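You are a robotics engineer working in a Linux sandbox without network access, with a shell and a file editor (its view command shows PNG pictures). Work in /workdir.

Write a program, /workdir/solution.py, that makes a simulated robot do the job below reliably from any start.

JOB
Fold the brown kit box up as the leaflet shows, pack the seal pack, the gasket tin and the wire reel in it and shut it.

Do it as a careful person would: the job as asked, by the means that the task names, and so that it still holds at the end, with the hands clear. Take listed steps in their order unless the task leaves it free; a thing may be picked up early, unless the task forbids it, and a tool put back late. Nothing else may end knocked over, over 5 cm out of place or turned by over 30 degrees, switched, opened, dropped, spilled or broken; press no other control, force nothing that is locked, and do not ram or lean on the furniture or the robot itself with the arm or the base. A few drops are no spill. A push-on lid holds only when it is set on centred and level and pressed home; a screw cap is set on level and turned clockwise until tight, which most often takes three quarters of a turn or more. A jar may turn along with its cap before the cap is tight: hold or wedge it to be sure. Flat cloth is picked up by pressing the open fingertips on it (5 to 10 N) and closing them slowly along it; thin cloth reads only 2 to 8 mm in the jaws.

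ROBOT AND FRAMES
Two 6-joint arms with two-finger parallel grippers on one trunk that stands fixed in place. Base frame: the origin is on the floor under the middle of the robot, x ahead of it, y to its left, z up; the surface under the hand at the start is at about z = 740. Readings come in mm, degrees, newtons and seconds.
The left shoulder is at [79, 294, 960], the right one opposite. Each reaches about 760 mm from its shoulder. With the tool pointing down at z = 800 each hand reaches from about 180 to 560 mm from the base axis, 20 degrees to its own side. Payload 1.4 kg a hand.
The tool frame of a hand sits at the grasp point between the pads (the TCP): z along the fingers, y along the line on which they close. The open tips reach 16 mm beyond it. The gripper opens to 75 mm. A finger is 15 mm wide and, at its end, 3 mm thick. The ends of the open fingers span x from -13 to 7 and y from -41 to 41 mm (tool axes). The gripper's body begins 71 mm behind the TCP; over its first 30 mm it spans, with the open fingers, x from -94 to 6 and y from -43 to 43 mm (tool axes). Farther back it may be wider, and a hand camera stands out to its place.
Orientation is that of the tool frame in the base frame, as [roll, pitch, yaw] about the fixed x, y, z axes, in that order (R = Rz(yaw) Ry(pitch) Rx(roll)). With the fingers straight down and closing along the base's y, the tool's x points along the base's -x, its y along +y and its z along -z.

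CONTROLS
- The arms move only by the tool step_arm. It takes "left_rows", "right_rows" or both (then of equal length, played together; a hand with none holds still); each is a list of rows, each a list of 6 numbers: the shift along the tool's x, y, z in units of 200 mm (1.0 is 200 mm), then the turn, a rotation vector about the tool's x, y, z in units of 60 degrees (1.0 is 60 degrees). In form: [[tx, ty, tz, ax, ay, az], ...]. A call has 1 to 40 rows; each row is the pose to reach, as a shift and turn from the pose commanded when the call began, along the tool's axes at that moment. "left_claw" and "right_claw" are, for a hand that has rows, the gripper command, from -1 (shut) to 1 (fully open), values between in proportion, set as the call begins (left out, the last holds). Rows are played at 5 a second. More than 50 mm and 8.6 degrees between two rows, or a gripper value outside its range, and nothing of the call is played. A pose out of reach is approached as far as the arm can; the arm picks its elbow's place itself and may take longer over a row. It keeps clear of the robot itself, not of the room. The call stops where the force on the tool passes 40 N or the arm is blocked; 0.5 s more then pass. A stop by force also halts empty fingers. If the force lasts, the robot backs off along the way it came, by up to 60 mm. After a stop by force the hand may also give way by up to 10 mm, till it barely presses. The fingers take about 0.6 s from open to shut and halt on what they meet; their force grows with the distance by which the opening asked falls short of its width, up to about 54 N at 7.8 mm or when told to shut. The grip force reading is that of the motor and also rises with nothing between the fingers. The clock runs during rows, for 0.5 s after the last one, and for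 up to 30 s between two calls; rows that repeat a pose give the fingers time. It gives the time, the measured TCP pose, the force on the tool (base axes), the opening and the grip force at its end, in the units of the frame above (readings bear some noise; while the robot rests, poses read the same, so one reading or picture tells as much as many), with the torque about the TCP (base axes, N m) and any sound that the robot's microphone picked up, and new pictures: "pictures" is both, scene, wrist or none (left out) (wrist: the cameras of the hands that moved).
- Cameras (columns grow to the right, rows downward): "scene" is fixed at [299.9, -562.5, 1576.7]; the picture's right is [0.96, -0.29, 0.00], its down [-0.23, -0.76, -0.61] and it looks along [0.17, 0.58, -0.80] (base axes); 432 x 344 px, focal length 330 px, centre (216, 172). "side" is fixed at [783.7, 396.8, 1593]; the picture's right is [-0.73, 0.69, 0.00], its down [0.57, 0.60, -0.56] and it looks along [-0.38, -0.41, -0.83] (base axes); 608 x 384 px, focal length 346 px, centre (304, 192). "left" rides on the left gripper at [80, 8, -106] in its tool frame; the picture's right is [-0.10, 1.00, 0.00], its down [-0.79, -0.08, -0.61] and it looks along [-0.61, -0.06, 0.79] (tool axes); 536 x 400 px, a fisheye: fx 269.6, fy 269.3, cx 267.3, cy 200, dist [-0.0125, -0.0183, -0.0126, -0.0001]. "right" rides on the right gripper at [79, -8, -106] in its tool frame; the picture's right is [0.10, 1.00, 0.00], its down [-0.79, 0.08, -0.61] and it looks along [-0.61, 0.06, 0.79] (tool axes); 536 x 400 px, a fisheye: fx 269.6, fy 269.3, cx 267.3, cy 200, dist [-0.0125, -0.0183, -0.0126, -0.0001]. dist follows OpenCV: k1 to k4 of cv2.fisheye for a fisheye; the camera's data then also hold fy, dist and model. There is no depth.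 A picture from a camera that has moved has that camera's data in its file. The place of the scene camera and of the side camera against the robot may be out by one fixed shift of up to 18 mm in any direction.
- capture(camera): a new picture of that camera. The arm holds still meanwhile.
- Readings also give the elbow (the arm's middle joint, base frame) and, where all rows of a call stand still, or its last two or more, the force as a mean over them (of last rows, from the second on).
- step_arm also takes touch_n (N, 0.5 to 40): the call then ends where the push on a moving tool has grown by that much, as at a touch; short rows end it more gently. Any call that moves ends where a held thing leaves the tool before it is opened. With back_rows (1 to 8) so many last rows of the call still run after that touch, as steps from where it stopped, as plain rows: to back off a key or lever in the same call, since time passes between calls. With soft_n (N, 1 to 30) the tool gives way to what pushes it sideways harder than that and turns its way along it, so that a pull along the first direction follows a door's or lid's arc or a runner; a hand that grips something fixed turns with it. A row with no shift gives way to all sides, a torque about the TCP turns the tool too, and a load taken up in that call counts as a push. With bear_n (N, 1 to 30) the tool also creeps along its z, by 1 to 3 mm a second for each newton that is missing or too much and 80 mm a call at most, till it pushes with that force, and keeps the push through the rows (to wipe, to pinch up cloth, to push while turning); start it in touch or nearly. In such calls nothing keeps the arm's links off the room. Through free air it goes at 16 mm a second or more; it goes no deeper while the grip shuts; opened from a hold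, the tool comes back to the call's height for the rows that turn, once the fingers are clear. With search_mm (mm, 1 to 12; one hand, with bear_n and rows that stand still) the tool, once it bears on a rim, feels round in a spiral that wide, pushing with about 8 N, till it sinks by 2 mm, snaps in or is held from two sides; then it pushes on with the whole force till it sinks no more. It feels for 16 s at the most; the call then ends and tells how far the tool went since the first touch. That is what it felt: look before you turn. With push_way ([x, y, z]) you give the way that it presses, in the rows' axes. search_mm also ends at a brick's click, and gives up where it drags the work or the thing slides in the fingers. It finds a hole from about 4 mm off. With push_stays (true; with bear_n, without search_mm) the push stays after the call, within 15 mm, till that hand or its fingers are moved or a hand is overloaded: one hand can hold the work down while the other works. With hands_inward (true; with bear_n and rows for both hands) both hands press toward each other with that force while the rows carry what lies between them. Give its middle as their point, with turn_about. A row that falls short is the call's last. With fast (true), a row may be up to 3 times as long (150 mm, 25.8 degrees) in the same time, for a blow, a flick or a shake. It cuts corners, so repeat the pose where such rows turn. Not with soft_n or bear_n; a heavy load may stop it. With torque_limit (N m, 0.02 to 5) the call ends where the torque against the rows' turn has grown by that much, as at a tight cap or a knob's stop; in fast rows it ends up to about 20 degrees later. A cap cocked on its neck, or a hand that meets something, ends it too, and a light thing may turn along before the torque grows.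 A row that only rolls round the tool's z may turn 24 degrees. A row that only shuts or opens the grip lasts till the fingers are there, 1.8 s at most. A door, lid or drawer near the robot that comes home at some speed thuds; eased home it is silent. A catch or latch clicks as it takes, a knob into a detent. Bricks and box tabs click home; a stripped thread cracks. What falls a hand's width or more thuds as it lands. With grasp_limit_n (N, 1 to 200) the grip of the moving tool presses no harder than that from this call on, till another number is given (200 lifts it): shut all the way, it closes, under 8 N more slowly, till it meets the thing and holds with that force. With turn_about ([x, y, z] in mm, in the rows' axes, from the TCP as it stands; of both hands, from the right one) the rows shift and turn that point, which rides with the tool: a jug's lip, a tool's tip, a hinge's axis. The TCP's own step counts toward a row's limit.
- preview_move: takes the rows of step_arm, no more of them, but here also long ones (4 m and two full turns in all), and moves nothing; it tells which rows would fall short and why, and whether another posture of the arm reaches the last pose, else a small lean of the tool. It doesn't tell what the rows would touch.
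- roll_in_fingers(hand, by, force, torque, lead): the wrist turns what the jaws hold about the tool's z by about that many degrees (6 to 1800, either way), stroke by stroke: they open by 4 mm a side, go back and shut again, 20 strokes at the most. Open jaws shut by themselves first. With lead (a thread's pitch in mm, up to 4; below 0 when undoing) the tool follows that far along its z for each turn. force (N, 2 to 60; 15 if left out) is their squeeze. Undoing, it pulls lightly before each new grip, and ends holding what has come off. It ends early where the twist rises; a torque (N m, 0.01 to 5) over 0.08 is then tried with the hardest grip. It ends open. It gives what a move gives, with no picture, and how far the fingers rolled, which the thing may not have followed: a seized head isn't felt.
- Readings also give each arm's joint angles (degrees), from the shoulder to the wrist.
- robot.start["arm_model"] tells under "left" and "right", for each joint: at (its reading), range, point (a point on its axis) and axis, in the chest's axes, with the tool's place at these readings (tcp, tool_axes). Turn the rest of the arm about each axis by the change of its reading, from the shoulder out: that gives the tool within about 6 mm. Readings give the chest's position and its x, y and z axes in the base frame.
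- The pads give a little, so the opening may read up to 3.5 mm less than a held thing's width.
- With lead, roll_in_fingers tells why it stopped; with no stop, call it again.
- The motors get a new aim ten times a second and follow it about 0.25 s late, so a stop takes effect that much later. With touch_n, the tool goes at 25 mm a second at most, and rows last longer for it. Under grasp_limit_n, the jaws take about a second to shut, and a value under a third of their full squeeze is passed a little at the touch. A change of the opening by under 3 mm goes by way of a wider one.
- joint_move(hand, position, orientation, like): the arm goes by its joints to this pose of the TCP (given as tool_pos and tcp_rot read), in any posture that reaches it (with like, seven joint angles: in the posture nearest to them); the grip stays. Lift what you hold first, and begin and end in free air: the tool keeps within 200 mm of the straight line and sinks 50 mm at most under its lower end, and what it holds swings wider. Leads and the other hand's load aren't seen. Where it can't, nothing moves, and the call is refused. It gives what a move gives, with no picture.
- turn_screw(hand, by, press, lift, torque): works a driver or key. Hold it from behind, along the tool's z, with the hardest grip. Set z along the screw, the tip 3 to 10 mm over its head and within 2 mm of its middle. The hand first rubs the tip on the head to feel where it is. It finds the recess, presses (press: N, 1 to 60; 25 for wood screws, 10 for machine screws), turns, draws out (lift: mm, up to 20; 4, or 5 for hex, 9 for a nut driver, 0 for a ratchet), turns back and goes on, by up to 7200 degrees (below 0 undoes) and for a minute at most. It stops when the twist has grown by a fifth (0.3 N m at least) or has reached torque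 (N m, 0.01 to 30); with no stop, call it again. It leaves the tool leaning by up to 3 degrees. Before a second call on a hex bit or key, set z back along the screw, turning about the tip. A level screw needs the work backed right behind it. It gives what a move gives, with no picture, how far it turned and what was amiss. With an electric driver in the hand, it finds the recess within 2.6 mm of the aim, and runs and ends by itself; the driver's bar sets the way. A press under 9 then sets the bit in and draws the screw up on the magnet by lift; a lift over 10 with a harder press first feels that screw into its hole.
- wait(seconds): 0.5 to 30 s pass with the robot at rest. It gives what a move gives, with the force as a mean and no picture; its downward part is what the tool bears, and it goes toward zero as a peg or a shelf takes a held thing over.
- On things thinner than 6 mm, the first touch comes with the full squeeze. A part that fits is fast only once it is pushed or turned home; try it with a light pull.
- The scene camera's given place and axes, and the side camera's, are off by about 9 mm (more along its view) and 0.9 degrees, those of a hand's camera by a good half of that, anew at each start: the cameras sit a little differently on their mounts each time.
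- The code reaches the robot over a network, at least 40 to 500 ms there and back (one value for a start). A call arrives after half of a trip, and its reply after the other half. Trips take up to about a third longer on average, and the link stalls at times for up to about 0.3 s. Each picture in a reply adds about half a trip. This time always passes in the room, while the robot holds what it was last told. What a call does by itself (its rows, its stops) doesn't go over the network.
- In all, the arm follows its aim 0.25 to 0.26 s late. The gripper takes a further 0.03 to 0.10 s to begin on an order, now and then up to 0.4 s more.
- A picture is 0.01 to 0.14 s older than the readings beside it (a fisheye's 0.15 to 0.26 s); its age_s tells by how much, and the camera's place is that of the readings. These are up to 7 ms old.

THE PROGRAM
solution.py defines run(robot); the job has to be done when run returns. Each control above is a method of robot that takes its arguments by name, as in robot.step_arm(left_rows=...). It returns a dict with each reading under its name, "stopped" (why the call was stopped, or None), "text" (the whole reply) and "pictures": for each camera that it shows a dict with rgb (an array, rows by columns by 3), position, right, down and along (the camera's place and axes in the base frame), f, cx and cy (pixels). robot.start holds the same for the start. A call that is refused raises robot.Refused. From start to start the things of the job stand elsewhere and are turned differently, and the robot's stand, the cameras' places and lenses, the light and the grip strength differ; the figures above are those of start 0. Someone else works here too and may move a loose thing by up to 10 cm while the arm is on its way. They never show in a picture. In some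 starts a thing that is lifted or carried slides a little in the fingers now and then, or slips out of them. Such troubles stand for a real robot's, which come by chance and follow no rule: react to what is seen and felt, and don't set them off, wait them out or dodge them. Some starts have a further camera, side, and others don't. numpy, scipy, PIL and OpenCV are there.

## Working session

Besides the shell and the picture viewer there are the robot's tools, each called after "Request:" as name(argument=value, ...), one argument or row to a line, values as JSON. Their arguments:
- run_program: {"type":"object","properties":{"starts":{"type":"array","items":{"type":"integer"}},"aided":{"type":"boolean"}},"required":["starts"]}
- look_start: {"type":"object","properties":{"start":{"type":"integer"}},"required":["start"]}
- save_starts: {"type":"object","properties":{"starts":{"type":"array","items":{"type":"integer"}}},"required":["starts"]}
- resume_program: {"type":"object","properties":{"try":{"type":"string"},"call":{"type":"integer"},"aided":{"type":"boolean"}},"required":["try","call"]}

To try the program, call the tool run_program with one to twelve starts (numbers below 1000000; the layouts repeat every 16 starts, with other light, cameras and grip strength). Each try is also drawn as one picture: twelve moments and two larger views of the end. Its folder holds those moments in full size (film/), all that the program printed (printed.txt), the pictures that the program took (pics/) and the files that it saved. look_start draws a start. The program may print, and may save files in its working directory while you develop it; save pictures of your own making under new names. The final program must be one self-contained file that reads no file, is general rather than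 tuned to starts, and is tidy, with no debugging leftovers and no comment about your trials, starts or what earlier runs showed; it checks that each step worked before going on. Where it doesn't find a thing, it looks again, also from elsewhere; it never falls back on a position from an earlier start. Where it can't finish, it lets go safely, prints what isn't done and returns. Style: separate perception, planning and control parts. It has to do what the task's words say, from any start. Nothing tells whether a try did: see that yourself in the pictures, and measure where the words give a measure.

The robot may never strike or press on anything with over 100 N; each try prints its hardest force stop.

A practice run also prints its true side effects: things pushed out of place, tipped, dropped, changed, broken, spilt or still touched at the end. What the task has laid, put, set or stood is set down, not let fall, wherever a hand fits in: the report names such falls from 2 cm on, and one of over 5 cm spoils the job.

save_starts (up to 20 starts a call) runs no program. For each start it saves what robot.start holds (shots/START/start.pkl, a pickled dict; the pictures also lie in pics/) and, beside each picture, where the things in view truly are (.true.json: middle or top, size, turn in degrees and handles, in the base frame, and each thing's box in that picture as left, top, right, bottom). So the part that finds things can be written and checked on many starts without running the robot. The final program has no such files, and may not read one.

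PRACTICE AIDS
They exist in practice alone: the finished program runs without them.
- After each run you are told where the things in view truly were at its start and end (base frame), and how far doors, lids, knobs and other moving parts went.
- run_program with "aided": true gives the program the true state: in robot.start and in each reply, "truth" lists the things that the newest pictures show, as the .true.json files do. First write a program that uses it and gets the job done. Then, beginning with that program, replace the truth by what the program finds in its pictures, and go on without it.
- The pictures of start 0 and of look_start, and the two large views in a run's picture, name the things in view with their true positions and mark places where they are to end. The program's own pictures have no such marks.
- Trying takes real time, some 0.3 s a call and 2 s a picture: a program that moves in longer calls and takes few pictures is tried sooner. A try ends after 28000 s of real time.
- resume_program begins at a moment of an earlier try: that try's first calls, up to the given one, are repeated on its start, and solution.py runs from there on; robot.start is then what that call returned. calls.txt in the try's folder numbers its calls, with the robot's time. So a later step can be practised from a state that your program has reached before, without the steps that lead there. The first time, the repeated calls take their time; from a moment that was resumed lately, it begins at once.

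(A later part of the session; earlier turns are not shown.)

```bash
cd /workdir; sed -n '/== 9/,$p' runs/068_start24/dev.txt | cut -c1-220
```

```text
== 9 fold the wings call 384 real 1761
[399] t1045 n2 q0.73 at 394,58,6.5 err -7.9,-14.7,-1.5 BW=8/nan LID=38/nan nW=83/84
[414] t1091 n2 q0.74 at 394,58,6.4 err -8.4,-14.8,-1.6 BW=8/nan LID=38/nan fW=81/80
[429] t1136 n2 q0.75 at 393,58,6.0 err -8.0,-14.6,-2.0 BW=8/nan LID=35/nan nBE=83/87 fW=92/91
== 10 fold the flap call 429 real 1957
[441] t1166 n2 q0.76 at 394,59,5.9 err -7.3,-14.3,-2.1 BW=3/nan LID=29/nan FL=52/52 nBE=83/87
== 11 pack the items call 441 real 2002
[454] n1 seal pack [361.  80.] true [369.  93. 753.]
[467] n1 gasket tin [430.  91.] true [437. 105. 752.]
[480] n1 wire reel [410.  26.] true [420.  40. 752.]
[483] t1274 n2 q0.76 at 393,60,6.2 err -7.9,-14.0,-1.8 BW=3/3 LID=29/nan nBE=82/87
== 12 shut the lid call 483 real 2137
  T22 [485] shut LID29 FL52 d [0. 0. 0.] z0 [-337.   87.] L [-1. 91. -0.] w0 F[ 1.  2. 17.] R [  -1. -349.   54.] w0 F[-0. -1.  1.]
  T23 [487] stand_back_wall BW8 LID44 FL52 nW84 fW91 d [0. 0. 0.] z0 [-176.  113.] L [-1. 91. -0.] w0 F[ 1.  1. 15.] R [  -1. -188.   79.] w0 F[ 1. -1.  0.]
  T24 [489] stand_back_wall BW17 LID55 nW84 fW91 d [0. 5. 0.] z3 [-122.   86.] L [-1. 91. -0.] w0 F[ 0.  1. 15.] R [   1. -134.   52.] w0 F[ 2. -0. -2.]
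  T25 [491] stand_back_wall BW23 LID71 nW84 fW91 d [1. 5. 1.] z7 [-109.   88.] L [-1. 91. -0.] w0 F[ 1.  1. 14.] R [   2. -121.   54.] w26 F[ 1. -2.  0.]
  T26 [493] stand_back_wall BW28 LID82 nW84 fW91 d [2. 6. 2.] z13 [-96.  92.] L [-1. 92. -0.] w0 F[ 1. -0. 14.] R [   5. -108.   58.] w50 F[-0. -6.  2.]
  T27 [495] stand_back_wall BW67 LID56 nW80 fW91 d [3. 6. 2.] z8 [-69.  97.] L [-1. 92. -0.] w0 F[ 1.  1. 13.] R [  6. -80.  63.] w50 F[  1. -10.   3.]
  T28 [497] stand_back_wall BW68 LID55 nW79 fW91 d [2. 6. 2.] z13 [-64. 102.] L [-1. 92. -0.] w0 F[ 0.  0. 14.] R [  4. -75.  68.] w61 F[ 1. -6.  1.]
  T29 [499] stand_back_wall BW72 LID53 nW79 fW91 d [1. 6. 1.] z16 [-58. 107.] L [-1. 91. -0.] w0 F[ 2.  0. 15.] R [  2. -70.  73.] w72 F[ 1. -5.  2.]
  T30 [501] lower_lid BW84 LID47 nW75 fW91 d [11.  7.  8.] z1 [-50.  84.] L [-1. 92. -0.] w0 F[-0.  3. 15.] R [ 14. -79.  63.] w72 F[  1. -14.   8.]
  T31 [504] lower_lid BW91 LID42 nW73 fW91 d [11.  7.  8.] z0 [-45.  83.] L [-1. 92. -0.] w0 F[ 0.  2. 15.] R [ 14. -75.  63.] w72 F[  0. -12.   8.]
  T32 [506] shut BW90 LID42 FL52 nW73 d [-2. 31.  6.] z0 [-24.  82.] L [ -3. 129.  63.] w0 F[-0.  0. -0.] R [  5. -54.  61.] w72 F[ 1. -2.  3.]
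  T33 [508] tuck_flap BW90 LID42 FL54 nW73 d [-3. 34.  6.] z0 [-22.  82.] L [  1. 105.  67.] w0 F[ 0.  3. -1.] R [  4. -52.  62.] w72 F[-1. -4.  6.]
  T34 [510] tuck_flap BW84 LID39 FL74 fW91 d [-3. 45.  3.] z0 [-21.  85.] L [ 4. 86. 69.] w0 F[-1.  4.  0.] R [  4. -51.  64.] w72 F[-1. -6.  6.]
  T35 [512] tuck_flap BW83 LID39 FL74 fW91 d [-3. 45.  3.] z0 [-22.  84.] L [ 4. 85. 69.] w0 F[ 0.  4. -0.] R [  3. -53.  66.] w72 F[-1. -9. 12.]
  T36 [514] tuck_flap BW83 LID40 FL74 fW91 d [-3. 46.  3.] z0 [-26.  76.] L [ 4. 85. 69.] w0 F[-0.  4.  1.] R [  4. -58.  60.] w72 F[ 0. -6. 12.]
  T37 [516] tuck_flap BW86 LID31 FL79 fW91 d [-4. 49.  2.] z0 [-39.  47.] L [ 5. 77. 73.] w0 F[-1.  1.  0.] R [  1. -72.  33.] w72 F[ 2. -4.  8.]
  T38 [518] tuck_flap BW90 LID35 FL51 fW91 d [-4. 50.  2.] z0 [-34.  47.] L [ -0. 113.  88.] w0 F[ 0.  1. -0.] R [  1. -69.  38.] w72 F[ 1. -4. 10.]
  T39 [520] tuck_flap BW90 LID35 FL51 fW91 d [-4. 50.  2.] z0 [-34.  47.] L [ -0. 113.  88.] w0 F[1. 1. 0.] R [  1. -70.  41.] w72 F[-0. -4. 10.]
  T40 [522] tuck_flap LID42 FL52 nW73 fW91 d [-10.  90.   0.] z0 [-47. 135.] L [ -0. 113.  88.] w0 F[ 1. -1. -1.] R [  0. -82. 126.] w72 F[ 0.  0. -0.]
[533] t1368 n6 q0.49 at 386,154,5.9 err -4.8,-9.7,-2.1 BW=39/50 LID=59/42 FL=26/52 nBE=82/91 nW=79/73 fBE=81/92
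  T41 [535] shut BW50 d [0. 0. 0.] z0 [-336.   89.] L [ 1. 92.  0.] w0 F[-0.  0. 13.] R [   2. -349.   56.] w0 F[-1. -1.  1.]
  T42 [537] stand_back_wall BW50 LID42 nW73 fW91 d [0. 0. 0.] z0 [-174.  111.] L [ 1. 92.  0.] w0 F[ 1. -0. 13.] R [  -1. -186.   78.] w0 F[ 0. -0. -0.]
  T43 [539] stand_back_wall BW50 LID42 nW73 fW91 d [0. 0. 0.] z0 [-120.   90.] L [ 1. 92.  0.] w0 F[-1.  1. 14.] R [   1. -132.   56.] w0 F[-0.  0. -0.]
  T44 [541] stand_back_wall BW53 LID43 nW73 fW91 d [0. 1. 0.] z0 [-107.   92.] L [ 1. 92.  0.] w0 F[ 0.  1. 13.] R [  -1. -119.   58.] w26 F[-0.  0.  1.]
  T45 [543] stand_back_wall BW64 LID51 nW73 fW91 d [0. 1. 0.] z0 [-86.  94.] L [ 1. 92.  0.] w0 F[-0.  1. 14.] R [  1. -98.  60.] w50 F[-0. -1.  1.]
  T46 [545] stand_back_wall BW86 LID45 nW73 fW91 d [-1.  9.  0.] z0 [-60.  90.] L [ 1. 92.  0.] w0 F[-0.  1. 14.] R [  1. -72.  56.] w50 F[ 1. -4.  2.]
  T47 [547] stand_back_wall BW84 LID46 nW73 fW91 d [-1.  9.  0.] z0 [-58.  89.] L [ 1. 92.  0.] w0 F[-0.  1. 13.] R [  1. -70.  56.] w61 F[ 0. -2.  0.]
  T48 [549] stand_back_wall BW81 LID48 nW73 fW91 d [-1.  9. -1.] z0 [-55.  90.] L [ 1. 92.  0.] w0 F[ 1.  2. 14.] R [  0. -68.  56.] w72 F[ 1. -2. -2.]
  T49 [551] lower_lid BW84 LID48 nW72 fW91 d [ 6. 10.  4.] z0 [-47.  87.] L [ 1. 93.  0.] w0 F[-1.  1. 15.] R [  8. -76.  66.] w72 F[  0. -14.   9.]
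  MISHAP ('the lid does not come down',) ['lower_lid:1918', 'shut:1890', 'g:2295', 'attempt:2035']
[563] t1438 n4 q0.59 at 396,128,10.1 err -6.6,-11.3,-0.9 BW=48/56 LID=60/51 FL=42/52 nBE=82/91 nW=77/72 fBE=81/92
  MISHAP ('the lid does not come down',) ['lower_lid:1918', 'shut:1890', 'g:2295', 'attempt:2035']
[584] t1499 n4 q0.64 at 408,102,13.2 err -6.9,-12.3,-1.8 BW=50/53 LID=59/54 FL=45/52 nBE=82/90 fBE=81/91
  MISHAP ('the lid does not come down',) ['lower_lid:1918', 'shut:1890', 'g:2295', 'attempt:2035']
[605] t1561 n4 q0.65 at 425,74,18.1 err -7.4,-14.6,-1.9 BW=53/52 LID=58/58 FL=51/51 nBE=82/90
('FAILED', Failed('it did not work in 4 tries'))
== end 12 call 605 clock 1561 real 2676
```

```bash
cd /workdir; sed -n '1,/== 9/p' runs/068_start24/dev.txt | cut -c1-220; for s in 4 27 16 18 19 21 26; do echo "--- $s"; grep -E "MISHAP|GAP|FAILED|#" runs/068_start$s/dev.txt | grep -v "click" | cut -c1-200; done
```

```text
== 0 find the blank and the items call 0 real 0
calib [6] misfit 0.65
[11] n1 seal pack [420. 150.] true [423. 163. 750.]
[13] n1 gasket tin [557. 109.] true [561. 121. 749.]
[15] n1 wire reel [ 405. -496.] true [ 429. -482.  749.]
== 1 make room call 15 real 144
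[28] n1 seal pack [360. 328.] true [358. 338. 750.]
[41] n1 gasket tin [568. 280.] true [568. 294. 749.]
== 2 lay the blank ready call 41 real 246
[53] t143 n4 q0.90 at 420,-13,1.8 err -8.9,-14.1,-1.2 
[62] t163 n2 q0.90 at 425,-1,0.7 err -8.3,-14.8,-1.3 
calib [6, 10] misfit 0.75
== 3 crease the sides call 77 real 401
[94] t236 n4 q0.91 at 423,0,0.7 err -10.1,-13.8,-1.3 BW=0/-0 LID=3/3 FL=0/1
[108] t271 n2 q0.91 at 422,0,0.7 err -10.6,-13.7,-1.3 BW=0/-0 LID=10/10 FL=1/1
[140] t366 n2 q0.89 at 418,16,-0.7 err -9.6,-13.6,-1.7 LID=10/11 FL=18/18 nS=23/24 fS=21/20
== 4 raise the sides call 140 real 706
[158] t412 n2 q0.87 at 418,16,-0.4 err -9.4,-14.3,-1.4 fS=79/79
[180] t461 n2 q0.83 at 417,17,-0.3 err -10.0,-13.5,-1.3 nS=79/80
== 5 fold the ears in call 180 real 860
[194] t498 n2 q0.81 at 417,16,-0.3 err -9.3,-13.9,-1.3 fS=81/79 fFE=90/86
[208] t536 n2 q0.83 at 417,19,-2.8 err -9.3,-13.3,-1.8 nS=79/80 nFE=86/85
[222] t576 n2 q0.81 at 416,17,-3.1 err -9.3,-14.9,-2.1 fS=80/79 fBE=88/89
[236] t619 n2 q0.83 at 415,14,-1.2 err -9.6,-14.5,-1.2 nS=80/80 nBE=86/87
== 6 raise the front wall call 236 real 1109
[250] t652 n2 q0.84 at 415,14,-1.2 err -9.7,-14.9,-2.2 FW=7/7
[270] t696 n2 q0.81 at 415,13,-1.2 err -8.7,-15.6,-2.2 FW=53/53 WT=28/37 IW=11/2
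== 7 lock the inner wall call 270 real 1222
  T0 [273] lock_front FW91 WT98 IW24 nFE92 nS91 d [0. 0. 0.] z0 L [31. 69. 29.] w52 F[1. 1. 4.] R [ -4. -41.  -3.] w0 F[ 0.  1. 20.]
  T1 [275] squeeze FW89 WT96 IW63 nFE90 nS90 d [0. 0. 0.] z0 L [31. 75. 17.] w22 F[ 2. -3.  4.] R [ -4. -41.  -3.] w0 F[-0.  2. 20.]
  T2 [277] squeeze FW90 WT69 IW111 nFE90 nS88 d [0. 0. 0.] z0 L [30. 79. 18.] w9 F[ 0. -1.  2.] R [ -4. -41.  -3.] w0 F[-1.  0. 20.]
  T3 [279] squeeze FW90 WT70 IW110 nFE90 nS88 d [0. 0. 0.] z0 L [30. 79. 18.] w9 F[-0.  0. -0.] R [ -4. -41.  -3.] w0 F[ 0.  1. 20.]
  T4 [282] press_tabs FW90 WT70 IW110 nFE90 nS88 d [0. 0. 0.] z1 L [30. 79. 18.] w9 F[-0.  0.  0.] R [-49.  87.  60.] w0 F[-1. -1.  0.]
  T5 [284] press_tabs FW90 WT70 IW110 nFE90 nS88 d [0. 0. 0.] z1 L [30. 79. 18.] w9 F[ 1. -1.  5.] R [-48.  86.  54.] w0 F[-0. -1.  8.]
  T6 [286] press_tabs FW90 WT71 IW109 nFE90 nS88 d [0. 0. 0.] z1 L [30. 79. 17.] w9 F[-1.  1.  9.] R [-49.  85.  52.] w0 F[-1. -0. 12.]
  T7 [288] press_tabs FW90 WT71 IW109 nFE90 nS88 d [0. 0. 0.] z1 L [30. 80. 16.] w9 F[ 0.  0. 14.] R [-51.  86.  50.] w0 F[ 0. -1. 16.]
  T8 [290] press_tabs FW90 WT71 IW109 nFE90 nS88 d [0. 0. 0.] z1 L [30. 79. 18.] w9 F[-0. -0. -0.] R [-51.  11.  69.] w0 F[ 2. -0. -0.]
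  T9 [292] lock_front FW87 WT66 IW78 nFE89 nS88 d [0. 7. 0.] z0 L [32. 78. 17.] w46 F[ 1. -0.  1.] R [-52.  11.  69.] w0 F[ 0. -0.  0.]
  T10 [294] lock_front FW79 WT53 IW62 nFE88 nS86 d [ 0. 16.  0.] z21 L [32. 78. 76.] w46 F[ 2. -2. -1.] R [-52.  11.  69.] w0 F[ 0. -0. -1.]
[302] t764 n4 q0.81 at 414,25,1.2 err -8.0,-13.4,-1.8 FW=54/54 WT=3/50 IW=106/60 nS=81/82 nFE=103/85 fS=82/82 fFE=100/86
  T11 [305] lock_front FW86 WT60 IW74 nFE89 nS87 d [0. 0. 0.] z0 L [27. 65. 18.] w46 F[-2.  1.  1.] R [ -2. -41.  -3.] w0 F[ 0.  1. 19.]
  T12 [307] squeeze FW90 WT69 IW111 nFE90 nS88 d [0. 0. 0.] z0 L [27. 80.  9.] w9 F[ 2. -2.  0.] R [ -2. -41.  -3.] w0 F[ 0.  1. 18.]
  T13 [309] squeeze FW90 WT69 IW111 nFE90 nS88 d [0. 0. 0.] z0 L [28. 81.  9.] w8 F[ 0. -0. -3.] R [ -2. -41.  -3.] w0 F[ 1.  0. 18.]
  T14 [311] squeeze FW90 WT69 IW111 nFE90 nS88 d [0. 0. 0.] z0 L [28. 81.  9.] w8 F[ 0. -1. -3.] R [ -2. -41.  -3.] w0 F[-0.  0. 18.]
  T15 [314] press_tabs FW90 WT69 IW111 nFE90 nS88 d [ 0. -1.  0.] z1 L [28. 80. 10.] w8 F[ 2. -0. -1.] R [-50.  86.  60.] w0 F[-0. -2.  0.]
  T16 [316] press_tabs FW90 WT70 IW111 nFE90 nS88 d [ 0.  0. -1.] z0 L [28. 80.  8.] w8 F[-1.  0.  1.] R [-50.  86.  54.] w0 F[ 0. -1.  8.]
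  T17 [318] press_tabs FW90 WT70 IW110 nFE90 nS88 d [ 0.  0. -1.] z1 L [28. 81.  8.] w8 F[-1.  1.  6.] R [-50.  86.  52.] w0 F[-1. -1. 12.]
  T18 [320] press_tabs FW90 WT71 IW109 nFE90 nS88 d [ 0.  0. -1.] z1 L [27. 80.  7.] w8 F[ 1. -1. 11.] R [-51.  85.  51.] w0 F[-0. -2. 15.]
  T19 [322] press_tabs FW90 WT71 IW110 nFE90 nS88 d [ 0.  0. -1.] z3 L [28. 80. 13.] w8 F[ 0. -0.  1.] R [-50.  13.  70.] w0 F[ 0.  0. -1.]
  T20 [324] lock_front FW86 WT62 IW73 nFE89 nS88 d [-1. 14.  0.] z1 L [29. 80. 14.] w46 F[ 2. -1.  0.] R [-51.  13.  70.] w0 F[-1.  0. -0.]
  T21 [326] lock_front FW85 WT57 IW72 nFE89 nS87 d [ 0. 23.  1.] z35 L [30. 81. 75.] w46 F[-0.  0. -1.] R [-51.  13.  70.] w0 F[-1. -0. -1.]
[334] t835 n4 q0.82 at 393,57,6.6 err -7.5,-14.2,-1.4 FW=53/54 WT=7/50 IW=101/60 nS=81/82 nFE=100/84 fS=83/82 fFE=105/84
[355] t905 n4 q0.74 at 395,58,6.5 err -8.0,-14.8,-1.5 FW=89/90 WT=57/78 IW=104/101 nS=87/89 nFE=83/90 fS=92/91 fFE=84/90 fBE=81/75
  # 359 ['heard: click, click']
[370] t952 n2 q0.81 at 396,58,6.3 err -7.4,-14.7,-1.7 FW=89/90 WT=54/79 IW=95/100 nS=87/89 nFE=83/90 fS=91/90 fFE=85/90 fBE=80/75
== 8 raise the back wall call 370 real 1702
[384] t997 n2 q0.74 at 394,59,6.1 err -8.2,-14.0,-1.9 BW=11/8 LID=35/nan FL=0/-1
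== 9 fold the wings call 384 real 1761
--- 4
  # 33 ['stopped in row 3 (right hand): the held thing left the tool; the commanded pose is now the measured one']
  MISHAP ('stopped in row 3 (right hand): the held thing left the tool; the commanded pose is now the measured one',) ['play:1518', 'follow:1446', 'move:1969', 'handle:2059']
  # 34 ['stopped in row 6 (right hand): the force on the tool changed by as much as was asked; the commanded pose now l']
  MISHAP ("stopped in row 6 (right hand): the force on the tool changed by as much as was asked; the commanded pose now lies on the row's line, as far along as the tool got",) ['play:1518', 'follow:14
  # 373 ['stopped in row 5 (left hand): the held thing left the tool; the commanded pose is now the measured one']
  MISHAP ('stopped in row 5 (left hand): the held thing left the tool; the commanded pose is now the measured one',) ['play:1518', 'follow:1446', 'move:1969', 'handle:2059']
  # 374 ['stopped in row 13 (left hand): the force on the tool changed by as much as was asked; the commanded pose now l']
  MISHAP ("stopped in row 13 (left hand): the force on the tool changed by as much as was asked; the commanded pose now lies on the row's line, as far along as the tool got",) ['play:1518', 'follow:14
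--- 27
--- 16
--- 18
  # 72 ['stopped in row 5 (right hand): the force on the tool passed its limit at 40 N (the readings are from after the']
  MISHAP ('stopped in row 5 (right hand): the force on the tool passed its limit at 40 N (the readings are from after the stop); the commanded pose is now the measured one',) ['play:1518', 'follow:144
  MISHAP ('the inner wall does not lie against the front wall',) ['lock_front:1824', 'g:2295', 'attempt:2035', 'improve:2044']
  # 437 ['stopped in row 1 (right hand): the force on the tool changed by as much as was asked; the commanded pose now l']
  MISHAP ("stopped in row 1 (right hand): the force on the tool changed by as much as was asked; the commanded pose now lies on the row's line, as far along as the tool got",) ['play:1518', 'follow:14
  # 448 ['the right forearm leant on something, up to 5 N']
  GAP 448 right [9.2 1.1]
  # 449 ['the right forearm leant on something, up to 5 N']
  # 451 ['the right forearm leant on something, up to 9 N']
--- 19
--- 21
  # 322 ['stopped in row 12 (right hand): the held thing left the tool; the commanded pose is now the measured one']
  MISHAP ('stopped in row 12 (right hand): the held thing left the tool; the commanded pose is now the measured one',) ['play:1518', 'follow:1446', 'fold_wing:1866', 'attempt:2035']
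--- 26
```

View /workdir/runs/068_start24/film.png

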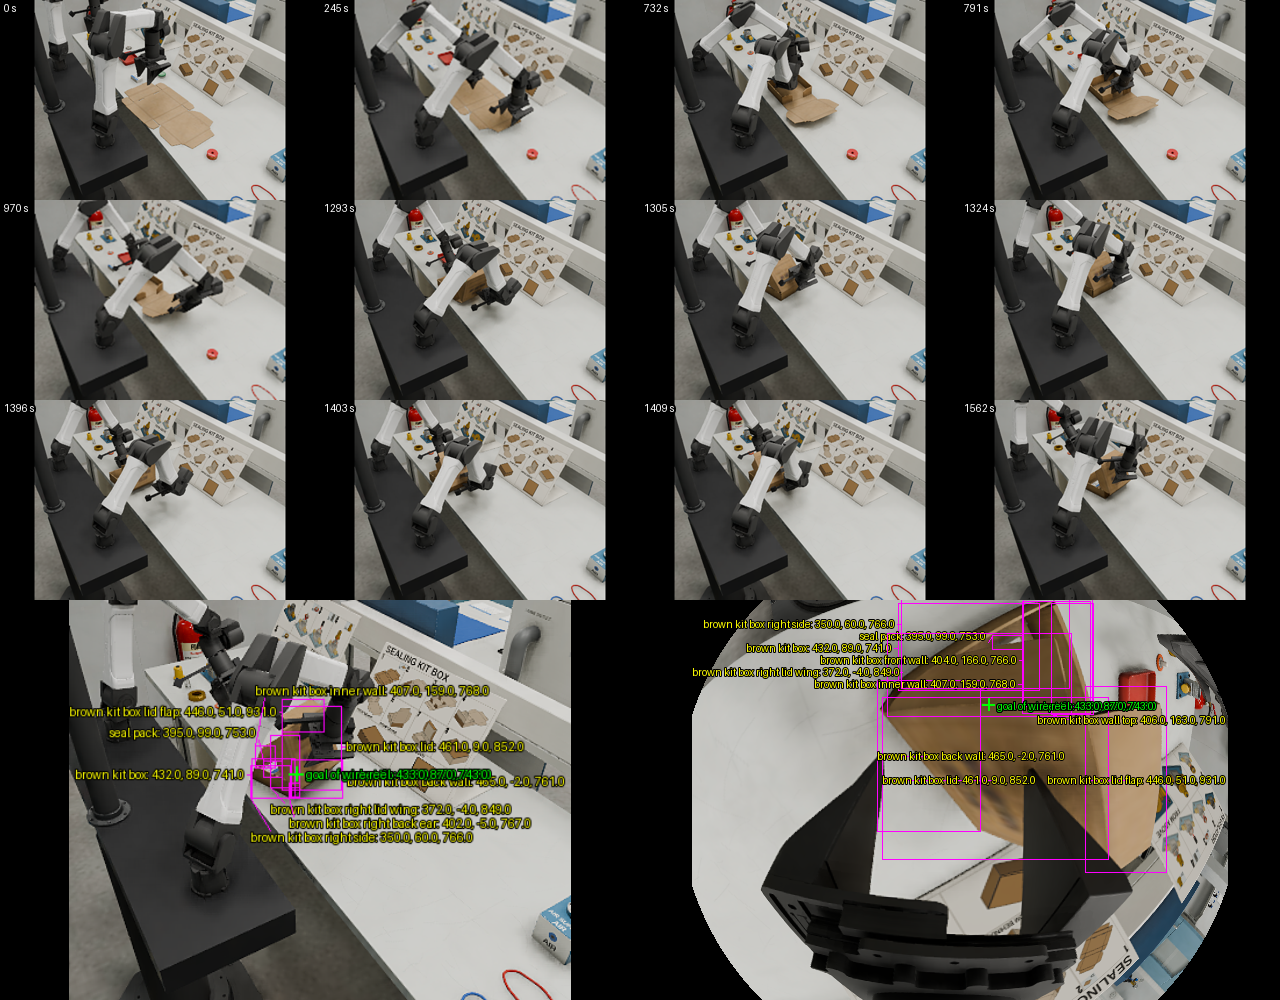

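```bash
cd /workdir; for r in runs/068_start{4,27,16,18,19,21,26} runs/064_start{1,14,13,6}; do echo "--- $r"; sed -n '/== 7/,/== 8/p' $r/dev.txt | grep -v "== " | sed -e 's/lock_front/LF/; s/press_tabs/PT/; s/squeeze/SQ/; s/  */ /g; s/\. / /g; s/\.\]/]/g' | cut -c1-150; done
```

```text
--- runs/068_start4
 T0 [273] LF FW90 WT96 IW37 nFE93 nS90 d [0 0 0] z0 L [32 69 23] w52 F[ 2 -0 2] R [ -9 -43 -4] w0 F[-1 2 18]
 T1 [275] SQ FW89 WT96 IW62 nFE90 nS90 d [0 0 0] z0 L [32 72 12] w25 F[-2 2 1] R [ -9 -43 -4] w0 F[-2 0 19]
 T2 [277] SQ FW90 WT72 IW109 nFE90 nS88 d [0 0 0] z0 L [32 78 14] w9 F[ 0 -0 -1] R [ -9 -43 -4] w0 F[-1 1 19]
 T3 [279] SQ FW90 WT72 IW108 nFE90 nS88 d [0 0 0] z0 L [32 78 14] w9 F[-0 0 -1] R [ -9 -43 -4] w0 F[-1 1 19]
 T4 [282] PT FW90 WT72 IW108 nFE90 nS88 d [0 0 0] z1 L [32 78 14] w9 F[ 0 0 -1] R [-50 86 60] w0 F[-1 -0 1]
 T5 [284] PT FW90 WT79 IW101 nFE90 nS89 d [0 0 0] z1 L [31 79 13] w9 F[ 1 -1 3] R [-51 85 54] w0 F[-0 -1 10]
 # 286 ['heard: click, click']
 T6 [286] PT FW90 WT80 IW100 nFE90 nS89 d [0 0 0] z1 L [31 79 13] w9 F[ 0 -0 8] R [-52 85 52] w0 F[ 1 0 11]
 T7 [288] PT FW90 WT80 IW100 nFE90 nS89 d [0 0 0] z2 L [32 79 15] w9 F[-1 1 -2] R [-49 11 73] w0 F[ 0 1 -1]
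 T8 [290] LF FW90 WT80 IW99 nFE90 nS89 d [0 0 0] z1 L [31 79 15] w46 F[ 0 0 -0] R [-49 11 72] w0 F[ 0 1 -1]
 T9 [292] LF FW90 WT80 IW99 nFE90 nS89 d [0 0 0] z1 L [31 79 77] w46 F[-1 -0 -0] R [-49 11 72] w0 F[ 0 0 -0]
[297] t835 n2 q0.80 at 417,26,-3.2 err -6.6,-18.8,-3.2 FW=88/90 WT=70/80 IW=101/99 nS=88/89 nFE=85/90 fS=92/91 fFE=86/90 fBE=87/82
--- runs/068_start27
 T0 [267] LF FW91 WT98 IW27 nFE92 nS91 d [0 0 0] z0 L [32 70 29] w52 F[-0 0 5] R [ -1 -37 2] w0 F[-2 -0 21]
 T1 [269] SQ FW90 WT97 IW61 nFE90 nS90 d [0 0 0] z0 L [32 74 16] w24 F[0 0 3] R [ -1 -37 2] w0 F[-2 -1 21]
 T2 [271] SQ FW90 WT70 IW110 nFE90 nS88 d [0 0 0] z0 L [31 79 19] w8 F[-0 1 1] R [ -0 -37 2] w0 F[-2 -1 21]
 T3 [273] SQ FW90 WT70 IW110 nFE90 nS88 d [0 0 0] z0 L [31 79 18] w9 F[-1 1 2] R [ -0 -37 2] w0 F[-3 -1 22]
 T4 [276] PT FW90 WT71 IW110 nFE90 nS88 d [0 0 0] z1 L [31 79 19] w9 F[ 1 0 -0] R [-47 88 62] w0 F[-0 -0 2]
 T5 [278] PT FW90 WT77 IW104 nFE90 nS89 d [0 0 0] z1 L [32 80 17] w9 F[-0 -0 3] R [-49 88 59] w0 F[-0 -2 9]
 # 280 ['heard: click, click']
 T6 [280] PT FW90 WT81 IW99 nFE90 nS89 d [0 0 0] z1 L [32 80 16] w9 F[-1 1 9] R [-49 87 56] w0 F[-0 -2 13]
 T7 [282] PT FW90 WT81 IW99 nFE90 nS89 d [ 0 -1 -1] z1 L [32 79 18] w9 F[ 0 -0 1] R [-50 10 69] w0 F[ 2 1 -2]
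 T8 [284] LF FW90 WT81 IW98 nFE90 nS89 d [ 0 -1 -1] z1 L [32 79 18] w46 F[-0 1 0] R [-50 10 69] w0 F[1 1 0]
 T9 [286] LF FW90 WT81 IW98 nFE90 nS89 d [ 0 -1 -1] z1 L [31 79 76] w46 F[-0 0 1] R [-50 10 69] w0 F[ 0 0 -1]
[291] t691 n2 q0.81 at 421,16,-0.1 err 0.1,-5.5,-1.1 FW=87/90 WT=72/81 IW=101/98 nS=88/89 nFE=84/90 fS=91/91 fFE=85/90
--- runs/068_start16
 T0 [229] LF FW90 WT92 IW42 nFE93 nS90 d [0 0 0] z0 L [31 71 23] w52 F[0 0 3] R [ -1 -40 1] w0 F[-3 -1 22]
 T1 [231] SQ FW89 WT96 IW64 nFE90 nS90 d [0 0 1] z0 L [31 73 11] w24 F[ 0 -1 1] R [ -1 -40 1] w0 F[-2 1 22]
 T2 [233] SQ FW90 WT69 IW111 nFE90 nS88 d [0 0 0] z0 L [30 78 13] w8 F[0 0 0] R [ -1 -40 1] w0 F[-1 -1 22]
 T3 [235] SQ FW90 WT70 IW110 nFE90 nS88 d [0 0 0] z0 L [30 78 13] w9 F[ 1 -1 -2] R [ -1 -40 1] w0 F[-2 -1 23]
 T4 [238] PT FW90 WT70 IW110 nFE90 nS88 d [0 0 0] z1 L [30 78 14] w9 F[-1 0 -1] R [-49 88 62] w0 F[-1 -2 1]
 T5 [240] PT FW90 WT74 IW106 nFE90 nS88 d [0 1 0] z1 L [30 79 12] w9 F[-0 -0 2] R [-49 88 58] w0 F[-2 -2 10]
 # 242 ['heard: click, click']
 T6 [242] PT FW90 WT80 IW100 nFE90 nS89 d [0 1 0] z1 L [30 79 10] w9 F[ 1 -0 7] R [-49 87 55] w0 F[-2 -0 12]
 T7 [244] PT FW90 WT80 IW100 nFE90 nS89 d [0 1 0] z1 L [30 78 13] w9 F[ 0 0 -1] R [-48 10 69] w0 F[-0 -1 0]
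 T8 [246] LF FW90 WT80 IW99 nFE90 nS89 d [0 1 0] z1 L [31 79 15] w46 F[ 1 -1 0] R [-48 10 69] w0 F[ 0 -1 -0]
 T9 [248] LF FW90 WT80 IW99 nFE90 nS89 d [0 1 0] z1 L [30 79 76] w46 F[-3 2 0] R [-48 10 69] w0 F[ 1 0 -1]
[253] t596 n2 q0.82 at 458,35,-1.7 err -9.1,2.6,0.3 FW=89/90 WT=57/80 IW=86/99 nS=87/89 nFE=84/90 fS=92/91 fFE=85/90 fBE=86/83
--- runs/068_start18
 T0 [248] LF FW90 WT88 IW25 nFE99 nS92 d [0 0 0] z0 L [32 67 38] w52 F[-1 1 8] R [ -4 -39 0] w0 F[-1 1 21]
 T1 [250] SQ FW90 WT97 IW60 nFE90 nS90 d [0 0 0] z0 L [32 74 24] w21 F[-1 1 6] R [ -4 -39 0] w0 F[-1 -0 20]
 T2 [252] SQ FW90 WT77 IW91 nFE90 nS88 d [0 0 0] z0 L [32 75 25] w14 F[-1 3 4] R [ -4 -39 0] w0 F[-1 0 20]
 T3 [254] SQ FW89 WT78 IW90 nFE90 nS88 d [0 0 0] z0 L [32 76 25] w15 F[0 1 3] R [ -4 -39 0] w0 F[-3 1 20]
 MISHAP ('the inner wall does not lie against the front wall',) ['LF:1824', 'g:2295', 'attempt:2035', 'improve:2044']
[265] t664 n4 q0.73 at 421,11,-3.0 err 0.2,-11.8,-2.0 FW=51/53 WT=4/53 IW=100/49 nS=76/77 nFE=58/85 fS=79/80 fFE=58/86
 T4 [268] LF FW92 WT38 IW54 nFE112 nS82 d [0 0 0] z0 L [33 67 55] w46 F[-2 3 12] R [ -1 -42 0] w0 F[ 1 0 19]
 T5 [270] SQ FW90 WT55 IW37 nFE111 nS83 d [0 0 0] z0 L [36 76 57] w0 F[-1 0 16] R [ -1 -42 -0] w0 F[ 0 -1 20]
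 T6 [272] SQ FW92 WT56 IW37 nFE114 nS85 d [0 0 0] z0 L [36 73 56] w0 F[-2 1 13] R [ -1 -42 -0] w0 F[ 1 -1 20]
 T7 [274] SQ FW92 WT56 IW37 nFE114 nS85 d [0 0 0] z0 L [36 74 56] w0 F[-2 2 11] R [ -1 -42 -0] w0 F[ 1 -1 20]
 T8 [277] PT FW91 WT56 IW38 nFE113 nS86 d [1 0 0] z0 L [36 74 56] w0 F[-2 1 14] R [-46 87 63] w0 F[-2 -1 1]
 T9 [279] PT FW91 WT60 IW35 nFE114 nS86 d [1 0 0] z0 L [36 74 55] w0 F[-3 0 16] R [-48 87 59] w0 F[-1 -0 9]
 T10 [281] PT FW91 WT66 IW29 nFE114 nS87 d [1 0 0] z0 L [36 74 54] w0 F[-2 1 20] R [-50 87 56] w0 F[-1 -1 13]
 T11 [283] PT FW91 WT74 IW21 nFE115 nS89 d [1 0 0] z0 L [36 74 53] w0 F[-2 1 27] R [-51 86 54] w0 F[ 1 1 15]
 T12 [285] PT FW91 WT73 IW26 nFE115 nS90 d [1 0 0] z0 L [36 73 55] w0 F[-1 1 13] R [-50 10 68] w0 F[ 1 0 -1]
 T13 [287] LF FW76 WT73 IW36 nFE93 nS88 d [1 1 0] z11 L [36 72 55] w46 F[-1 0 10] R [-51 10 68] w0 F[ 1 -0 -1]
 T14 [289] LF FW53 WT53 IW40 nFE85 nS77 d [-1 -3 0] z1 L [29 78 74] w46 F[ 3 -1 -1] R [-50 10 68] w0 F[0 1 0]
[297] t739 n4 q0.67 at 433,12,-0.3 err 0.1,-12.3,-2.3 FW=51/53 WT=-2/53 IW=99/40 nS=77/77 nFE=51/85 fS=79/80 fFE=45/86
 # 307 ['heard: click, click']
[314] t796 n2 q0.83 at 438,13,-0.2 err 0.1,-13.1,-2.2 FW=88/90 WT=59/80 IW=86/99 nS=88/89 nFE=84/90 fS=91/92 fFE=82/90
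--- runs/068_start19
 T0 [259] LF FW91 WT98 IW27 nFE92 nS90 d [0 0 0] z0 L [32 68 26] w52 F[1 0 4] R [ -5 -40 -3] w0 F[-2 1 19]
 T1 [261] SQ FW89 WT96 IW63 nFE90 nS90 d [1 0 0] z0 L [32 73 14] w22 F[ 1 -0 1] R [ -5 -40 -3] w0 F[-2 1 20]
 T2 [263] SQ FW90 WT71 IW109 nFE90 nS88 d [1 0 0] z0 L [31 77 17] w9 F[ 1 -1 2] R [ -5 -40 -3] w0 F[-2 2 19]
 T3 [265] SQ FW90 WT72 IW109 nFE90 nS88 d [1 0 0] z0 L [31 77 17] w9 F[ 2 -1 -0] R [ -5 -40 -3] w0 F[-1 0 21]
 T4 [268] PT FW90 WT72 IW108 nFE90 nS88 d [0 0 0] z1 L [31 78 17] w9 F[ 0 -0 -1] R [-49 86 59] w0 F[-0 -1 1]
 T5 [270] PT FW90 WT75 IW105 nFE90 nS89 d [0 0 0] z1 L [31 78 16] w9 F[-1 -1 4] R [-50 86 54] w0 F[-1 -1 8]
 # 272 ['heard: click, click']
 T6 [272] PT FW90 WT81 IW100 nFE90 nS89 d [0 0 0] z1 L [31 78 15] w9 F[ 0 -0 9] R [-51 85 52] w0 F[-0 -2 13]
 T7 [274] PT FW90 WT81 IW100 nFE90 nS89 d [0 1 0] z1 L [31 78 16] w9 F[ 0 -0 0] R [-52 9 71] w0 F[ 2 0 -2]
 T8 [276] LF FW90 WT80 IW99 nFE90 nS89 d [0 1 0] z1 L [30 79 16] w46 F[ 0 1 -0] R [-53 8 70] w0 F[ 1 -0 0]
 T9 [278] LF FW90 WT80 IW99 nFE90 nS89 d [0 1 0] z1 L [31 79 76] w46 F[-0 0 -1] R [-53 8 70] w0 F[ 0 0 -1]
[283] t686 n2 q0.85 at 430,13,-1.8 err -4.7,-8.5,-1.8 FW=87/90 WT=71/80 IW=101/99 nS=88/89 nFE=84/90 fS=91/91 fFE=85/90
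--- runs/068_start21
 T0 [280] LF FW91 WT99 IW24 nFE93 nS92 d [0 0 0] z0 L [32 70 28] w52 F[ 0 -1 4] R [ -3 -40 -1] w0 F[ 1 -1 19]
 T1 [282] SQ FW90 WT97 IW60 nFE91 nS91 d [0 0 0] z0 L [32 74 14] w24 F[1 0 2] R [ -3 -40 -1] w0 F[-0 0 20]
 T2 [284] SQ FW90 WT72 IW108 nFE90 nS88 d [ 0 -1 0] z0 L [31 79 16] w8 F[0 0 0] R [ -3 -40 -1] w0 F[ 0 0 19]
 T3 [286] SQ FW90 WT73 IW108 nFE90 nS88 d [ 0 -1 0] z0 L [31 79 16] w9 F[ 1 -1 0] R [ -3 -40 -1] w0 F[ 0 0 20]
 T4 [289] PT FW90 WT73 IW107 nFE90 nS88 d [ 0 0 -1] z1 L [31 79 16] w9 F[ 1 0 -0] R [-48 87 61] w0 F[-1 0 1]
 # 291 ['heard: click, click']
 T5 [291] PT FW90 WT80 IW100 nFE90 nS89 d [ 0 0 -1] z0 L [31 80 15] w9 F[-1 0 4] R [-49 86 55] w0 F[-0 -1 8]
 T6 [293] PT FW90 WT80 IW100 nFE90 nS89 d [-1 0 -1] z1 L [32 80 16] w9 F[ 0 -0 -0] R [-51 9 70] w0 F[ 1 1 -1]
 T7 [295] LF FW90 WT80 IW99 nFE90 nS89 d [-1 0 -1] z0 L [32 80 16] w46 F[-1 0 -1] R [-52 10 70] w0 F[ 0 -0 -1]
 T8 [297] LF FW90 WT80 IW99 nFE90 nS89 d [-1 0 -1] z0 L [31 79 74] w46 F[-3 1 -1] R [-51 10 70] w0 F[-0 0 0]
[302] t708 n2 q0.84 at 466,19,-2.2 err -0.3,-5.4,-1.2 FW=89/90 WT=59/80 IW=86/99 nS=87/89 nFE=84/90 fS=90/90 fFE=85/90 fBE=89/84
--- runs/068_start26
 T0 [258] LF FW90 WT93 IW25 nFE96 nS92 d [0 0 0] z0 L [32 69 32] w52 F[1 1 6] R [ -1 -39 1] w0 F[-2 -2 22]
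 T1 [260] SQ FW90 WT97 IW61 nFE90 nS90 d [0 0 0] z0 L [32 76 16] w22 F[-4 2 2] R [ -1 -39 1] w0 F[-1 -2 21]
 T2 [262] SQ FW90 WT72 IW108 nFE90 nS88 d [0 0 0] z0 L [31 80 18] w8 F[ 3 -1 1] R [ -1 -39 1] w0 F[-2 -1 21]
 T3 [264] SQ FW90 WT73 IW107 nFE90 nS88 d [0 0 0] z0 L [31 80 19] w10 F[-1 1 -1] R [ -1 -39 1] w0 F[-1 -1 20]
 T4 [267] PT FW90 WT73 IW107 nFE90 nS88 d [0 0 0] z1 L [31 80 19] w10 F[-1 1 -0] R [-50 87 61] w0 F[-2 -1 1]
 T5 [269] PT FW90 WT78 IW102 nFE90 nS89 d [ 0 0 -1] z1 L [31 80 17] w10 F[1 0 5] R [-49 87 58] w0 F[-2 -2 8]
 # 271 ['heard: click, click']
 T6 [271] PT FW90 WT81 IW100 nFE90 nS89 d [ 0 0 -1] z1 L [31 81 16] w9 F[ 1 -1 10] R [-49 86 55] w0 F[-2 -2 14]
 T7 [273] PT FW90 WT81 IW100 nFE90 nS89 d [ 0 0 -1] z1 L [32 80 18] w9 F[ 2 -0 0] R [-50 10 69] w0 F[-1 0 0]
 T8 [275] LF FW90 WT80 IW99 nFE90 nS89 d [ 0 0 -1] z1 L [31 80 18] w47 F[-1 0 -1] R [-50 10 69] w0 F[-0 2 0]
 T9 [277] LF FW90 WT80 IW99 nFE90 nS89 d [ 0 0 -1] z1 L [31 80 77] w47 F[ 1 -1 -1] R [-50 10 69] w0 F[ 1 1 -0]
[282] t713 n2 q0.83 at 461,29,1.2 err -0.5,-0.6,0.2 FW=88/90 WT=61/80 IW=98/99 nS=87/89 nFE=83/90 fS=89/89 fFE=83/90
--- runs/064_start1
 T0 [281] LF FW91 WT99 IW23 nFE94 nS91 d [0 0 0] z0 L [31 69 28] w52 F[ 1 -1 6] R [ -4 -41 -2] w0 F[-1 1 19]
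 T1 [283] SQ FW90 WT98 IW54 nFE91 nS91 d [0 0 0] z0 L [32 74 23] w24 F[ 1 -1 4] R [ -4 -41 -2] w0 F[-1 1 19]
 T2 [285] SQ FW89 WT85 IW79 nFE90 nS89 d [0 0 0] z0 L [31 76 23] w16 F[-1 1 2] R [ -4 -41 -2] w0 F[-1 0 19]
 T3 [287] SQ FW89 WT86 IW78 nFE90 nS89 d [0 0 0] z0 L [31 76 23] w16 F[-1 2 2] R [ -4 -41 -2] w0 F[-0 1 18]
 MISHAP ('the inner wall does not lie against the front wall',) ['LF:1810', 'g:2281', 'attempt:2021', 'improve:2030']
[298] t715 n4 q0.75 at 450,21,1.2 err -7.1,-8.2,-0.8 FW=52/52 WT=-0/55 IW=100/42 nS=78/79 nFE=54/86 fS=79/79 fFE=101/86 fBE=87/81
 T4 [301] LF FW87 WT76 IW58 nFE89 nS88 d [0 0 0] z0 L [28 64 16] w46 F[-1 1 0] R [ -1 -42 -2] w0 F[ 0 1 18]
 T5 [303] SQ FW89 WT81 IW85 nFE90 nS89 d [0 0 0] z0 L [29 78 15] w18 F[2 0 2] R [ -1 -42 -2] w0 F[ 1 0 19]
 T6 [305] SQ FW90 WT72 IW108 nFE90 nS88 d [0 0 0] z0 L [28 80 16] w8 F[ 0 1 -2] R [ -1 -42 -2] w0 F[ 0 1 20]
 T7 [307] SQ FW90 WT73 IW107 nFE90 nS88 d [0 0 0] z0 L [28 80 15] w9 F[-1 1 -1] R [ -1 -42 -2] w0 F[ 1 0 19]
 T8 [310] PT FW90 WT73 IW107 nFE90 nS88 d [0 0 0] z1 L [29 79 16] w9 F[-2 1 -1] R [-47 86 61] w0 F[-2 -1 1]
 T9 [312] PT FW90 WT75 IW105 nFE90 nS89 d [0 0 0] z1 L [29 80 14] w9 F[ 0 -0 3] R [-50 86 55] w0 F[ 0 -1 8]
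 # 314 ['heard: click, click']
 T10 [314] PT FW90 WT80 IW100 nFE90 nS89 d [0 0 0] z1 L [28 80 13] w9 F[-0 0 8] R [-50 85 53] w0 F[ 1 -1 12]
 T11 [316] PT FW90 WT80 IW100 nFE90 nS89 d [ 0 -1 -1] z1 L [30 79 16] w9 F[ 0 -0 -0] R [-51 11 69] w0 F[ 0 1 -1]
 T12 [318] LF FW90 WT80 IW99 nFE90 nS89 d [ 0 -1 -1] z1 L [32 78 17] w46 F[ 0 -0 0] R [-51 11 69] w0 F[ 0 0 -0]
 T13 [320] LF FW90 WT80 IW99 nFE90 nS89 d [ 0 -1 -1] z1 L [32 79 76] w46 F[-1 1 -1] R [-51 11 69] w0 F[ 0 -0 -0]
[325] t770 n2 q0.80 at 460,20,1.8 err -5.9,-9.1,-1.2 FW=89/90 WT=61/80 IW=99/99 nS=88/89 nFE=83/90 fS=89/89 fFE=79/90 fBE=86/80
--- runs/064_start14
 T0 [255] LF FW91 WT98 IW26 nFE92 nS91 d [0 0 0] z0 L [31 70 30] w51 F[0 0 5] R [ -1 -38 2] w0 F[-4 -2 22]
 T1 [257] SQ FW90 WT97 IW60 nFE90 nS90 d [1 0 0] z0 L [32 75 23] w20 F[-2 2 3] R [ -1 -38 2] w0 F[-4 -2 21]
 T2 [259] SQ FW90 WT77 IW90 nFE90 nS88 d [ 1 0 -1] z0 L [32 77 24] w14 F[-1 2 2] R [ -1 -38 2] w0 F[-4 -2 22]
 T3 [261] SQ FW89 WT78 IW90 nFE90 nS88 d [ 1 0 -1] z0 L [32 77 24] w15 F[0 1 3] R [ -1 -38 2] w0 F[-4 -1 22]
 MISHAP ('the inner wall does not lie against the front wall',) ['LF:1810', 'g:2281', 'attempt:2021', 'improve:2030']
[272] t639 n4 q0.82 at 442,31,0.5 err 6.6,1.0,0.5 FW=52/53 WT=-1/55 IW=105/48 nS=79/79 nFE=75/83 fS=79/80 fFE=75/83
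 T4 [275] LF FW87 WT70 IW64 nFE89 nS87 d [0 0 0] z0 L [29 65 17] w46 F[-0 0 1] R [ 1 -41 2] w0 F[-2 -0 21]
 T5 [277] SQ FW90 WT73 IW98 nFE90 nS88 d [0 0 0] z0 L [29 78 13] w16 F[-2 2 -1] R [ 1 -41 2] w0 F[-3 -1 22]
 T6 [279] SQ FW90 WT73 IW107 nFE90 nS88 d [0 0 0] z0 L [30 81 13] w8 F[ 1 1 -1] R [ 2 -41 2] w0 F[-4 -2 22]
 T7 [281] SQ FW90 WT73 IW107 nFE90 nS88 d [0 0 0] z0 L [30 81 13] w9 F[-1 0 -2] R [ 2 -41 2] w0 F[-3 -1 21]
 T8 [284] PT FW90 WT73 IW107 nFE90 nS88 d [0 0 0] z1 L [30 81 13] w9 F[-1 -0 -1] R [-48 87 61] w0 F[2 1 0]
 T9 [286] PT FW90 WT76 IW105 nFE90 nS89 d [ 0 0 -1] z1 L [30 81 13] w9 F[1 1 2] R [-48 87 57] w0 F[-2 -2 9]
 # 288 ['heard: click, click']
 T10 [288] PT FW90 WT80 IW100 nFE90 nS89 d [ 0 0 -1] z1 L [30 81 11] w9 F[-0 0 7] R [-49 86 55] w0 F[-0 -2 12]
 T11 [290] PT FW90 WT80 IW100 nFE90 nS89 d [ 0 0 -1] z1 L [31 81 13] w9 F[ 0 0 -0] R [-50 10 71] w0 F[ 1 0 -1]
 T12 [292] LF FW90 WT80 IW99 nFE90 nS89 d [ 0 0 -1] z0 L [31 80 15] w46 F[0 1 1] R [-50 10 71] w0 F[2 0 0]
 T13 [294] LF FW90 WT80 IW99 nFE90 nS89 d [ 0 0 -1] z0 L [30 80 76] w46 F[-0 0 -1] R [-50 10 71] w0 F[ 0 0 -1]
[299] t694 n2 q0.82 at 453,33,0.8 err 7.8,0.6,-0.2 FW=88/90 WT=71/80 IW=101/99 nS=87/89 nFE=84/90 fS=89/89 fFE=84/90 fBE=87/83
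--- runs/064_start13
 T0 [235] LF FW90 WT92 IW41 nFE93 nS90 d [0 0 0] z0 L [31 72 23] w52 F[-1 0 4] R [ -5 -39 -0] w0 F[-2 -0 20]
 T1 [237] SQ FW89 WT95 IW65 nFE90 nS90 d [0 0 0] z0 L [32 76 17] w22 F[ 3 -0 1] R [ -5 -39 -0] w0 F[-2 1 20]
 T2 [239] SQ FW90 WT72 IW109 nFE90 nS88 d [ 1 0 -1] z0 L [31 80 19] w9 F[ 2 -0 0] R [ -5 -39 -0] w0 F[-2 -1 20]
 T3 [241] SQ FW90 WT72 IW108 nFE90 nS88 d [ 1 0 -1] z0 L [31 80 19] w9 F[-2 0 -0] R [ -5 -39 -0] w0 F[-2 0 20]
 T4 [244] PT FW90 WT72 IW108 nFE90 nS88 d [ 0 0 -1] z1 L [31 80 19] w9 F[-0 -0 0] R [-47 88 62] w0 F[-0 -1 2]
 T5 [246] PT FW90 WT75 IW105 nFE90 nS89 d [ 0 0 -1] z1 L [30 80 17] w9 F[-1 0 4] R [-47 87 58] w0 F[-0 -1 8]
 # 248 ['heard: click, click']
 T6 [248] PT FW90 WT81 IW100 nFE90 nS89 d [ 0 0 -1] z1 L [30 81 16] w9 F[ 2 -0 9] R [-48 87 55] w0 F[-0 0 13]
 T7 [250] PT FW90 WT81 IW100 nFE90 nS89 d [ 0 0 -1] z0 L [31 79 18] w9 F[ 1 -0 0] R [-49 11 70] w0 F[ 0 1 -0]
 T8 [252] LF FW90 WT80 IW99 nFE90 nS89 d [ 0 0 -1] z0 L [31 79 17] w46 F[0 1 1] R [-49 11 70] w0 F[ 0 1 -1]
 T9 [254] LF FW90 WT80 IW99 nFE90 nS89 d [ 0 0 -1] z0 L [30 79 77] w46 F[-0 0 -1] R [-49 11 70] w0 F[ 0 0 -0]
[259] t675 n2 q0.79 at 412,33,-0.3 err -16.6,0.0,-0.3 FW=89/90 WT=60/80 IW=102/99 nS=87/89 nFE=84/90 fS=92/91 fFE=85/90
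--- runs/064_start6
 T0 [263] LF FW91 WT98 IW26 nFE93 nS91 d [0 0 0] z0 L [32 70 29] w52 F[ 1 -0 5] R [ -1 -38 2] w0 F[-2 -0 21]
 T1 [265] SQ FW90 WT98 IW58 nFE90 nS91 d [0 0 0] z0 L [33 75 21] w22 F[-1 1 0] R [ -1 -38 2] w0 F[-2 -0 22]
 T2 [267] SQ FW90 WT72 IW108 nFE90 nS88 d [0 0 0] z0 L [32 79 24] w8 F[ 2 -0 2] R [ -1 -38 2] w0 F[-2 -1 22]
 T3 [269] SQ FW90 WT73 IW108 nFE90 nS88 d [0 0 0] z0 L [32 79 24] w9 F[1 1 2] R [ -1 -38 2] w0 F[-1 -1 21]
 T4 [272] PT FW90 WT73 IW107 nFE90 nS88 d [0 0 0] z0 L [32 79 24] w9 F[0 1 2] R [-50 87 60] w0 F[1 1 0]
 # 274 ['heard: click, click']
 T5 [274] PT FW90 WT80 IW100 nFE90 nS89 d [0 0 0] z0 L [32 80 21] w9 F[-2 1 6] R [-50 85 56] w0 F[-2 -2 10]
 T6 [276] PT FW90 WT80 IW100 nFE90 nS89 d [0 0 0] z0 L [32 80 23] w9 F[1 0 2] R [-49 11 70] w0 F[ 1 0 -0]
 T7 [278] LF FW90 WT80 IW99 nFE90 nS89 d [0 0 0] z0 L [32 79 22] w46 F[-1 1 0] R [-49 11 70] w0 F[ 0 1 -1]
 T8 [280] LF FW90 WT80 IW99 nFE90 nS89 d [0 0 0] z0 L [32 80 77] w46 F[-0 1 0] R [-49 11 70] w0 F[ 1 -0 0]
[285] t632 n2 q0.79 at 419,29,5.4 err -8.9,13.8,1.4 FW=91/90 WT=117/80 IW=16/99 nS=89/89 nFE=84/90 fS=89/89 fFE=76/90
```

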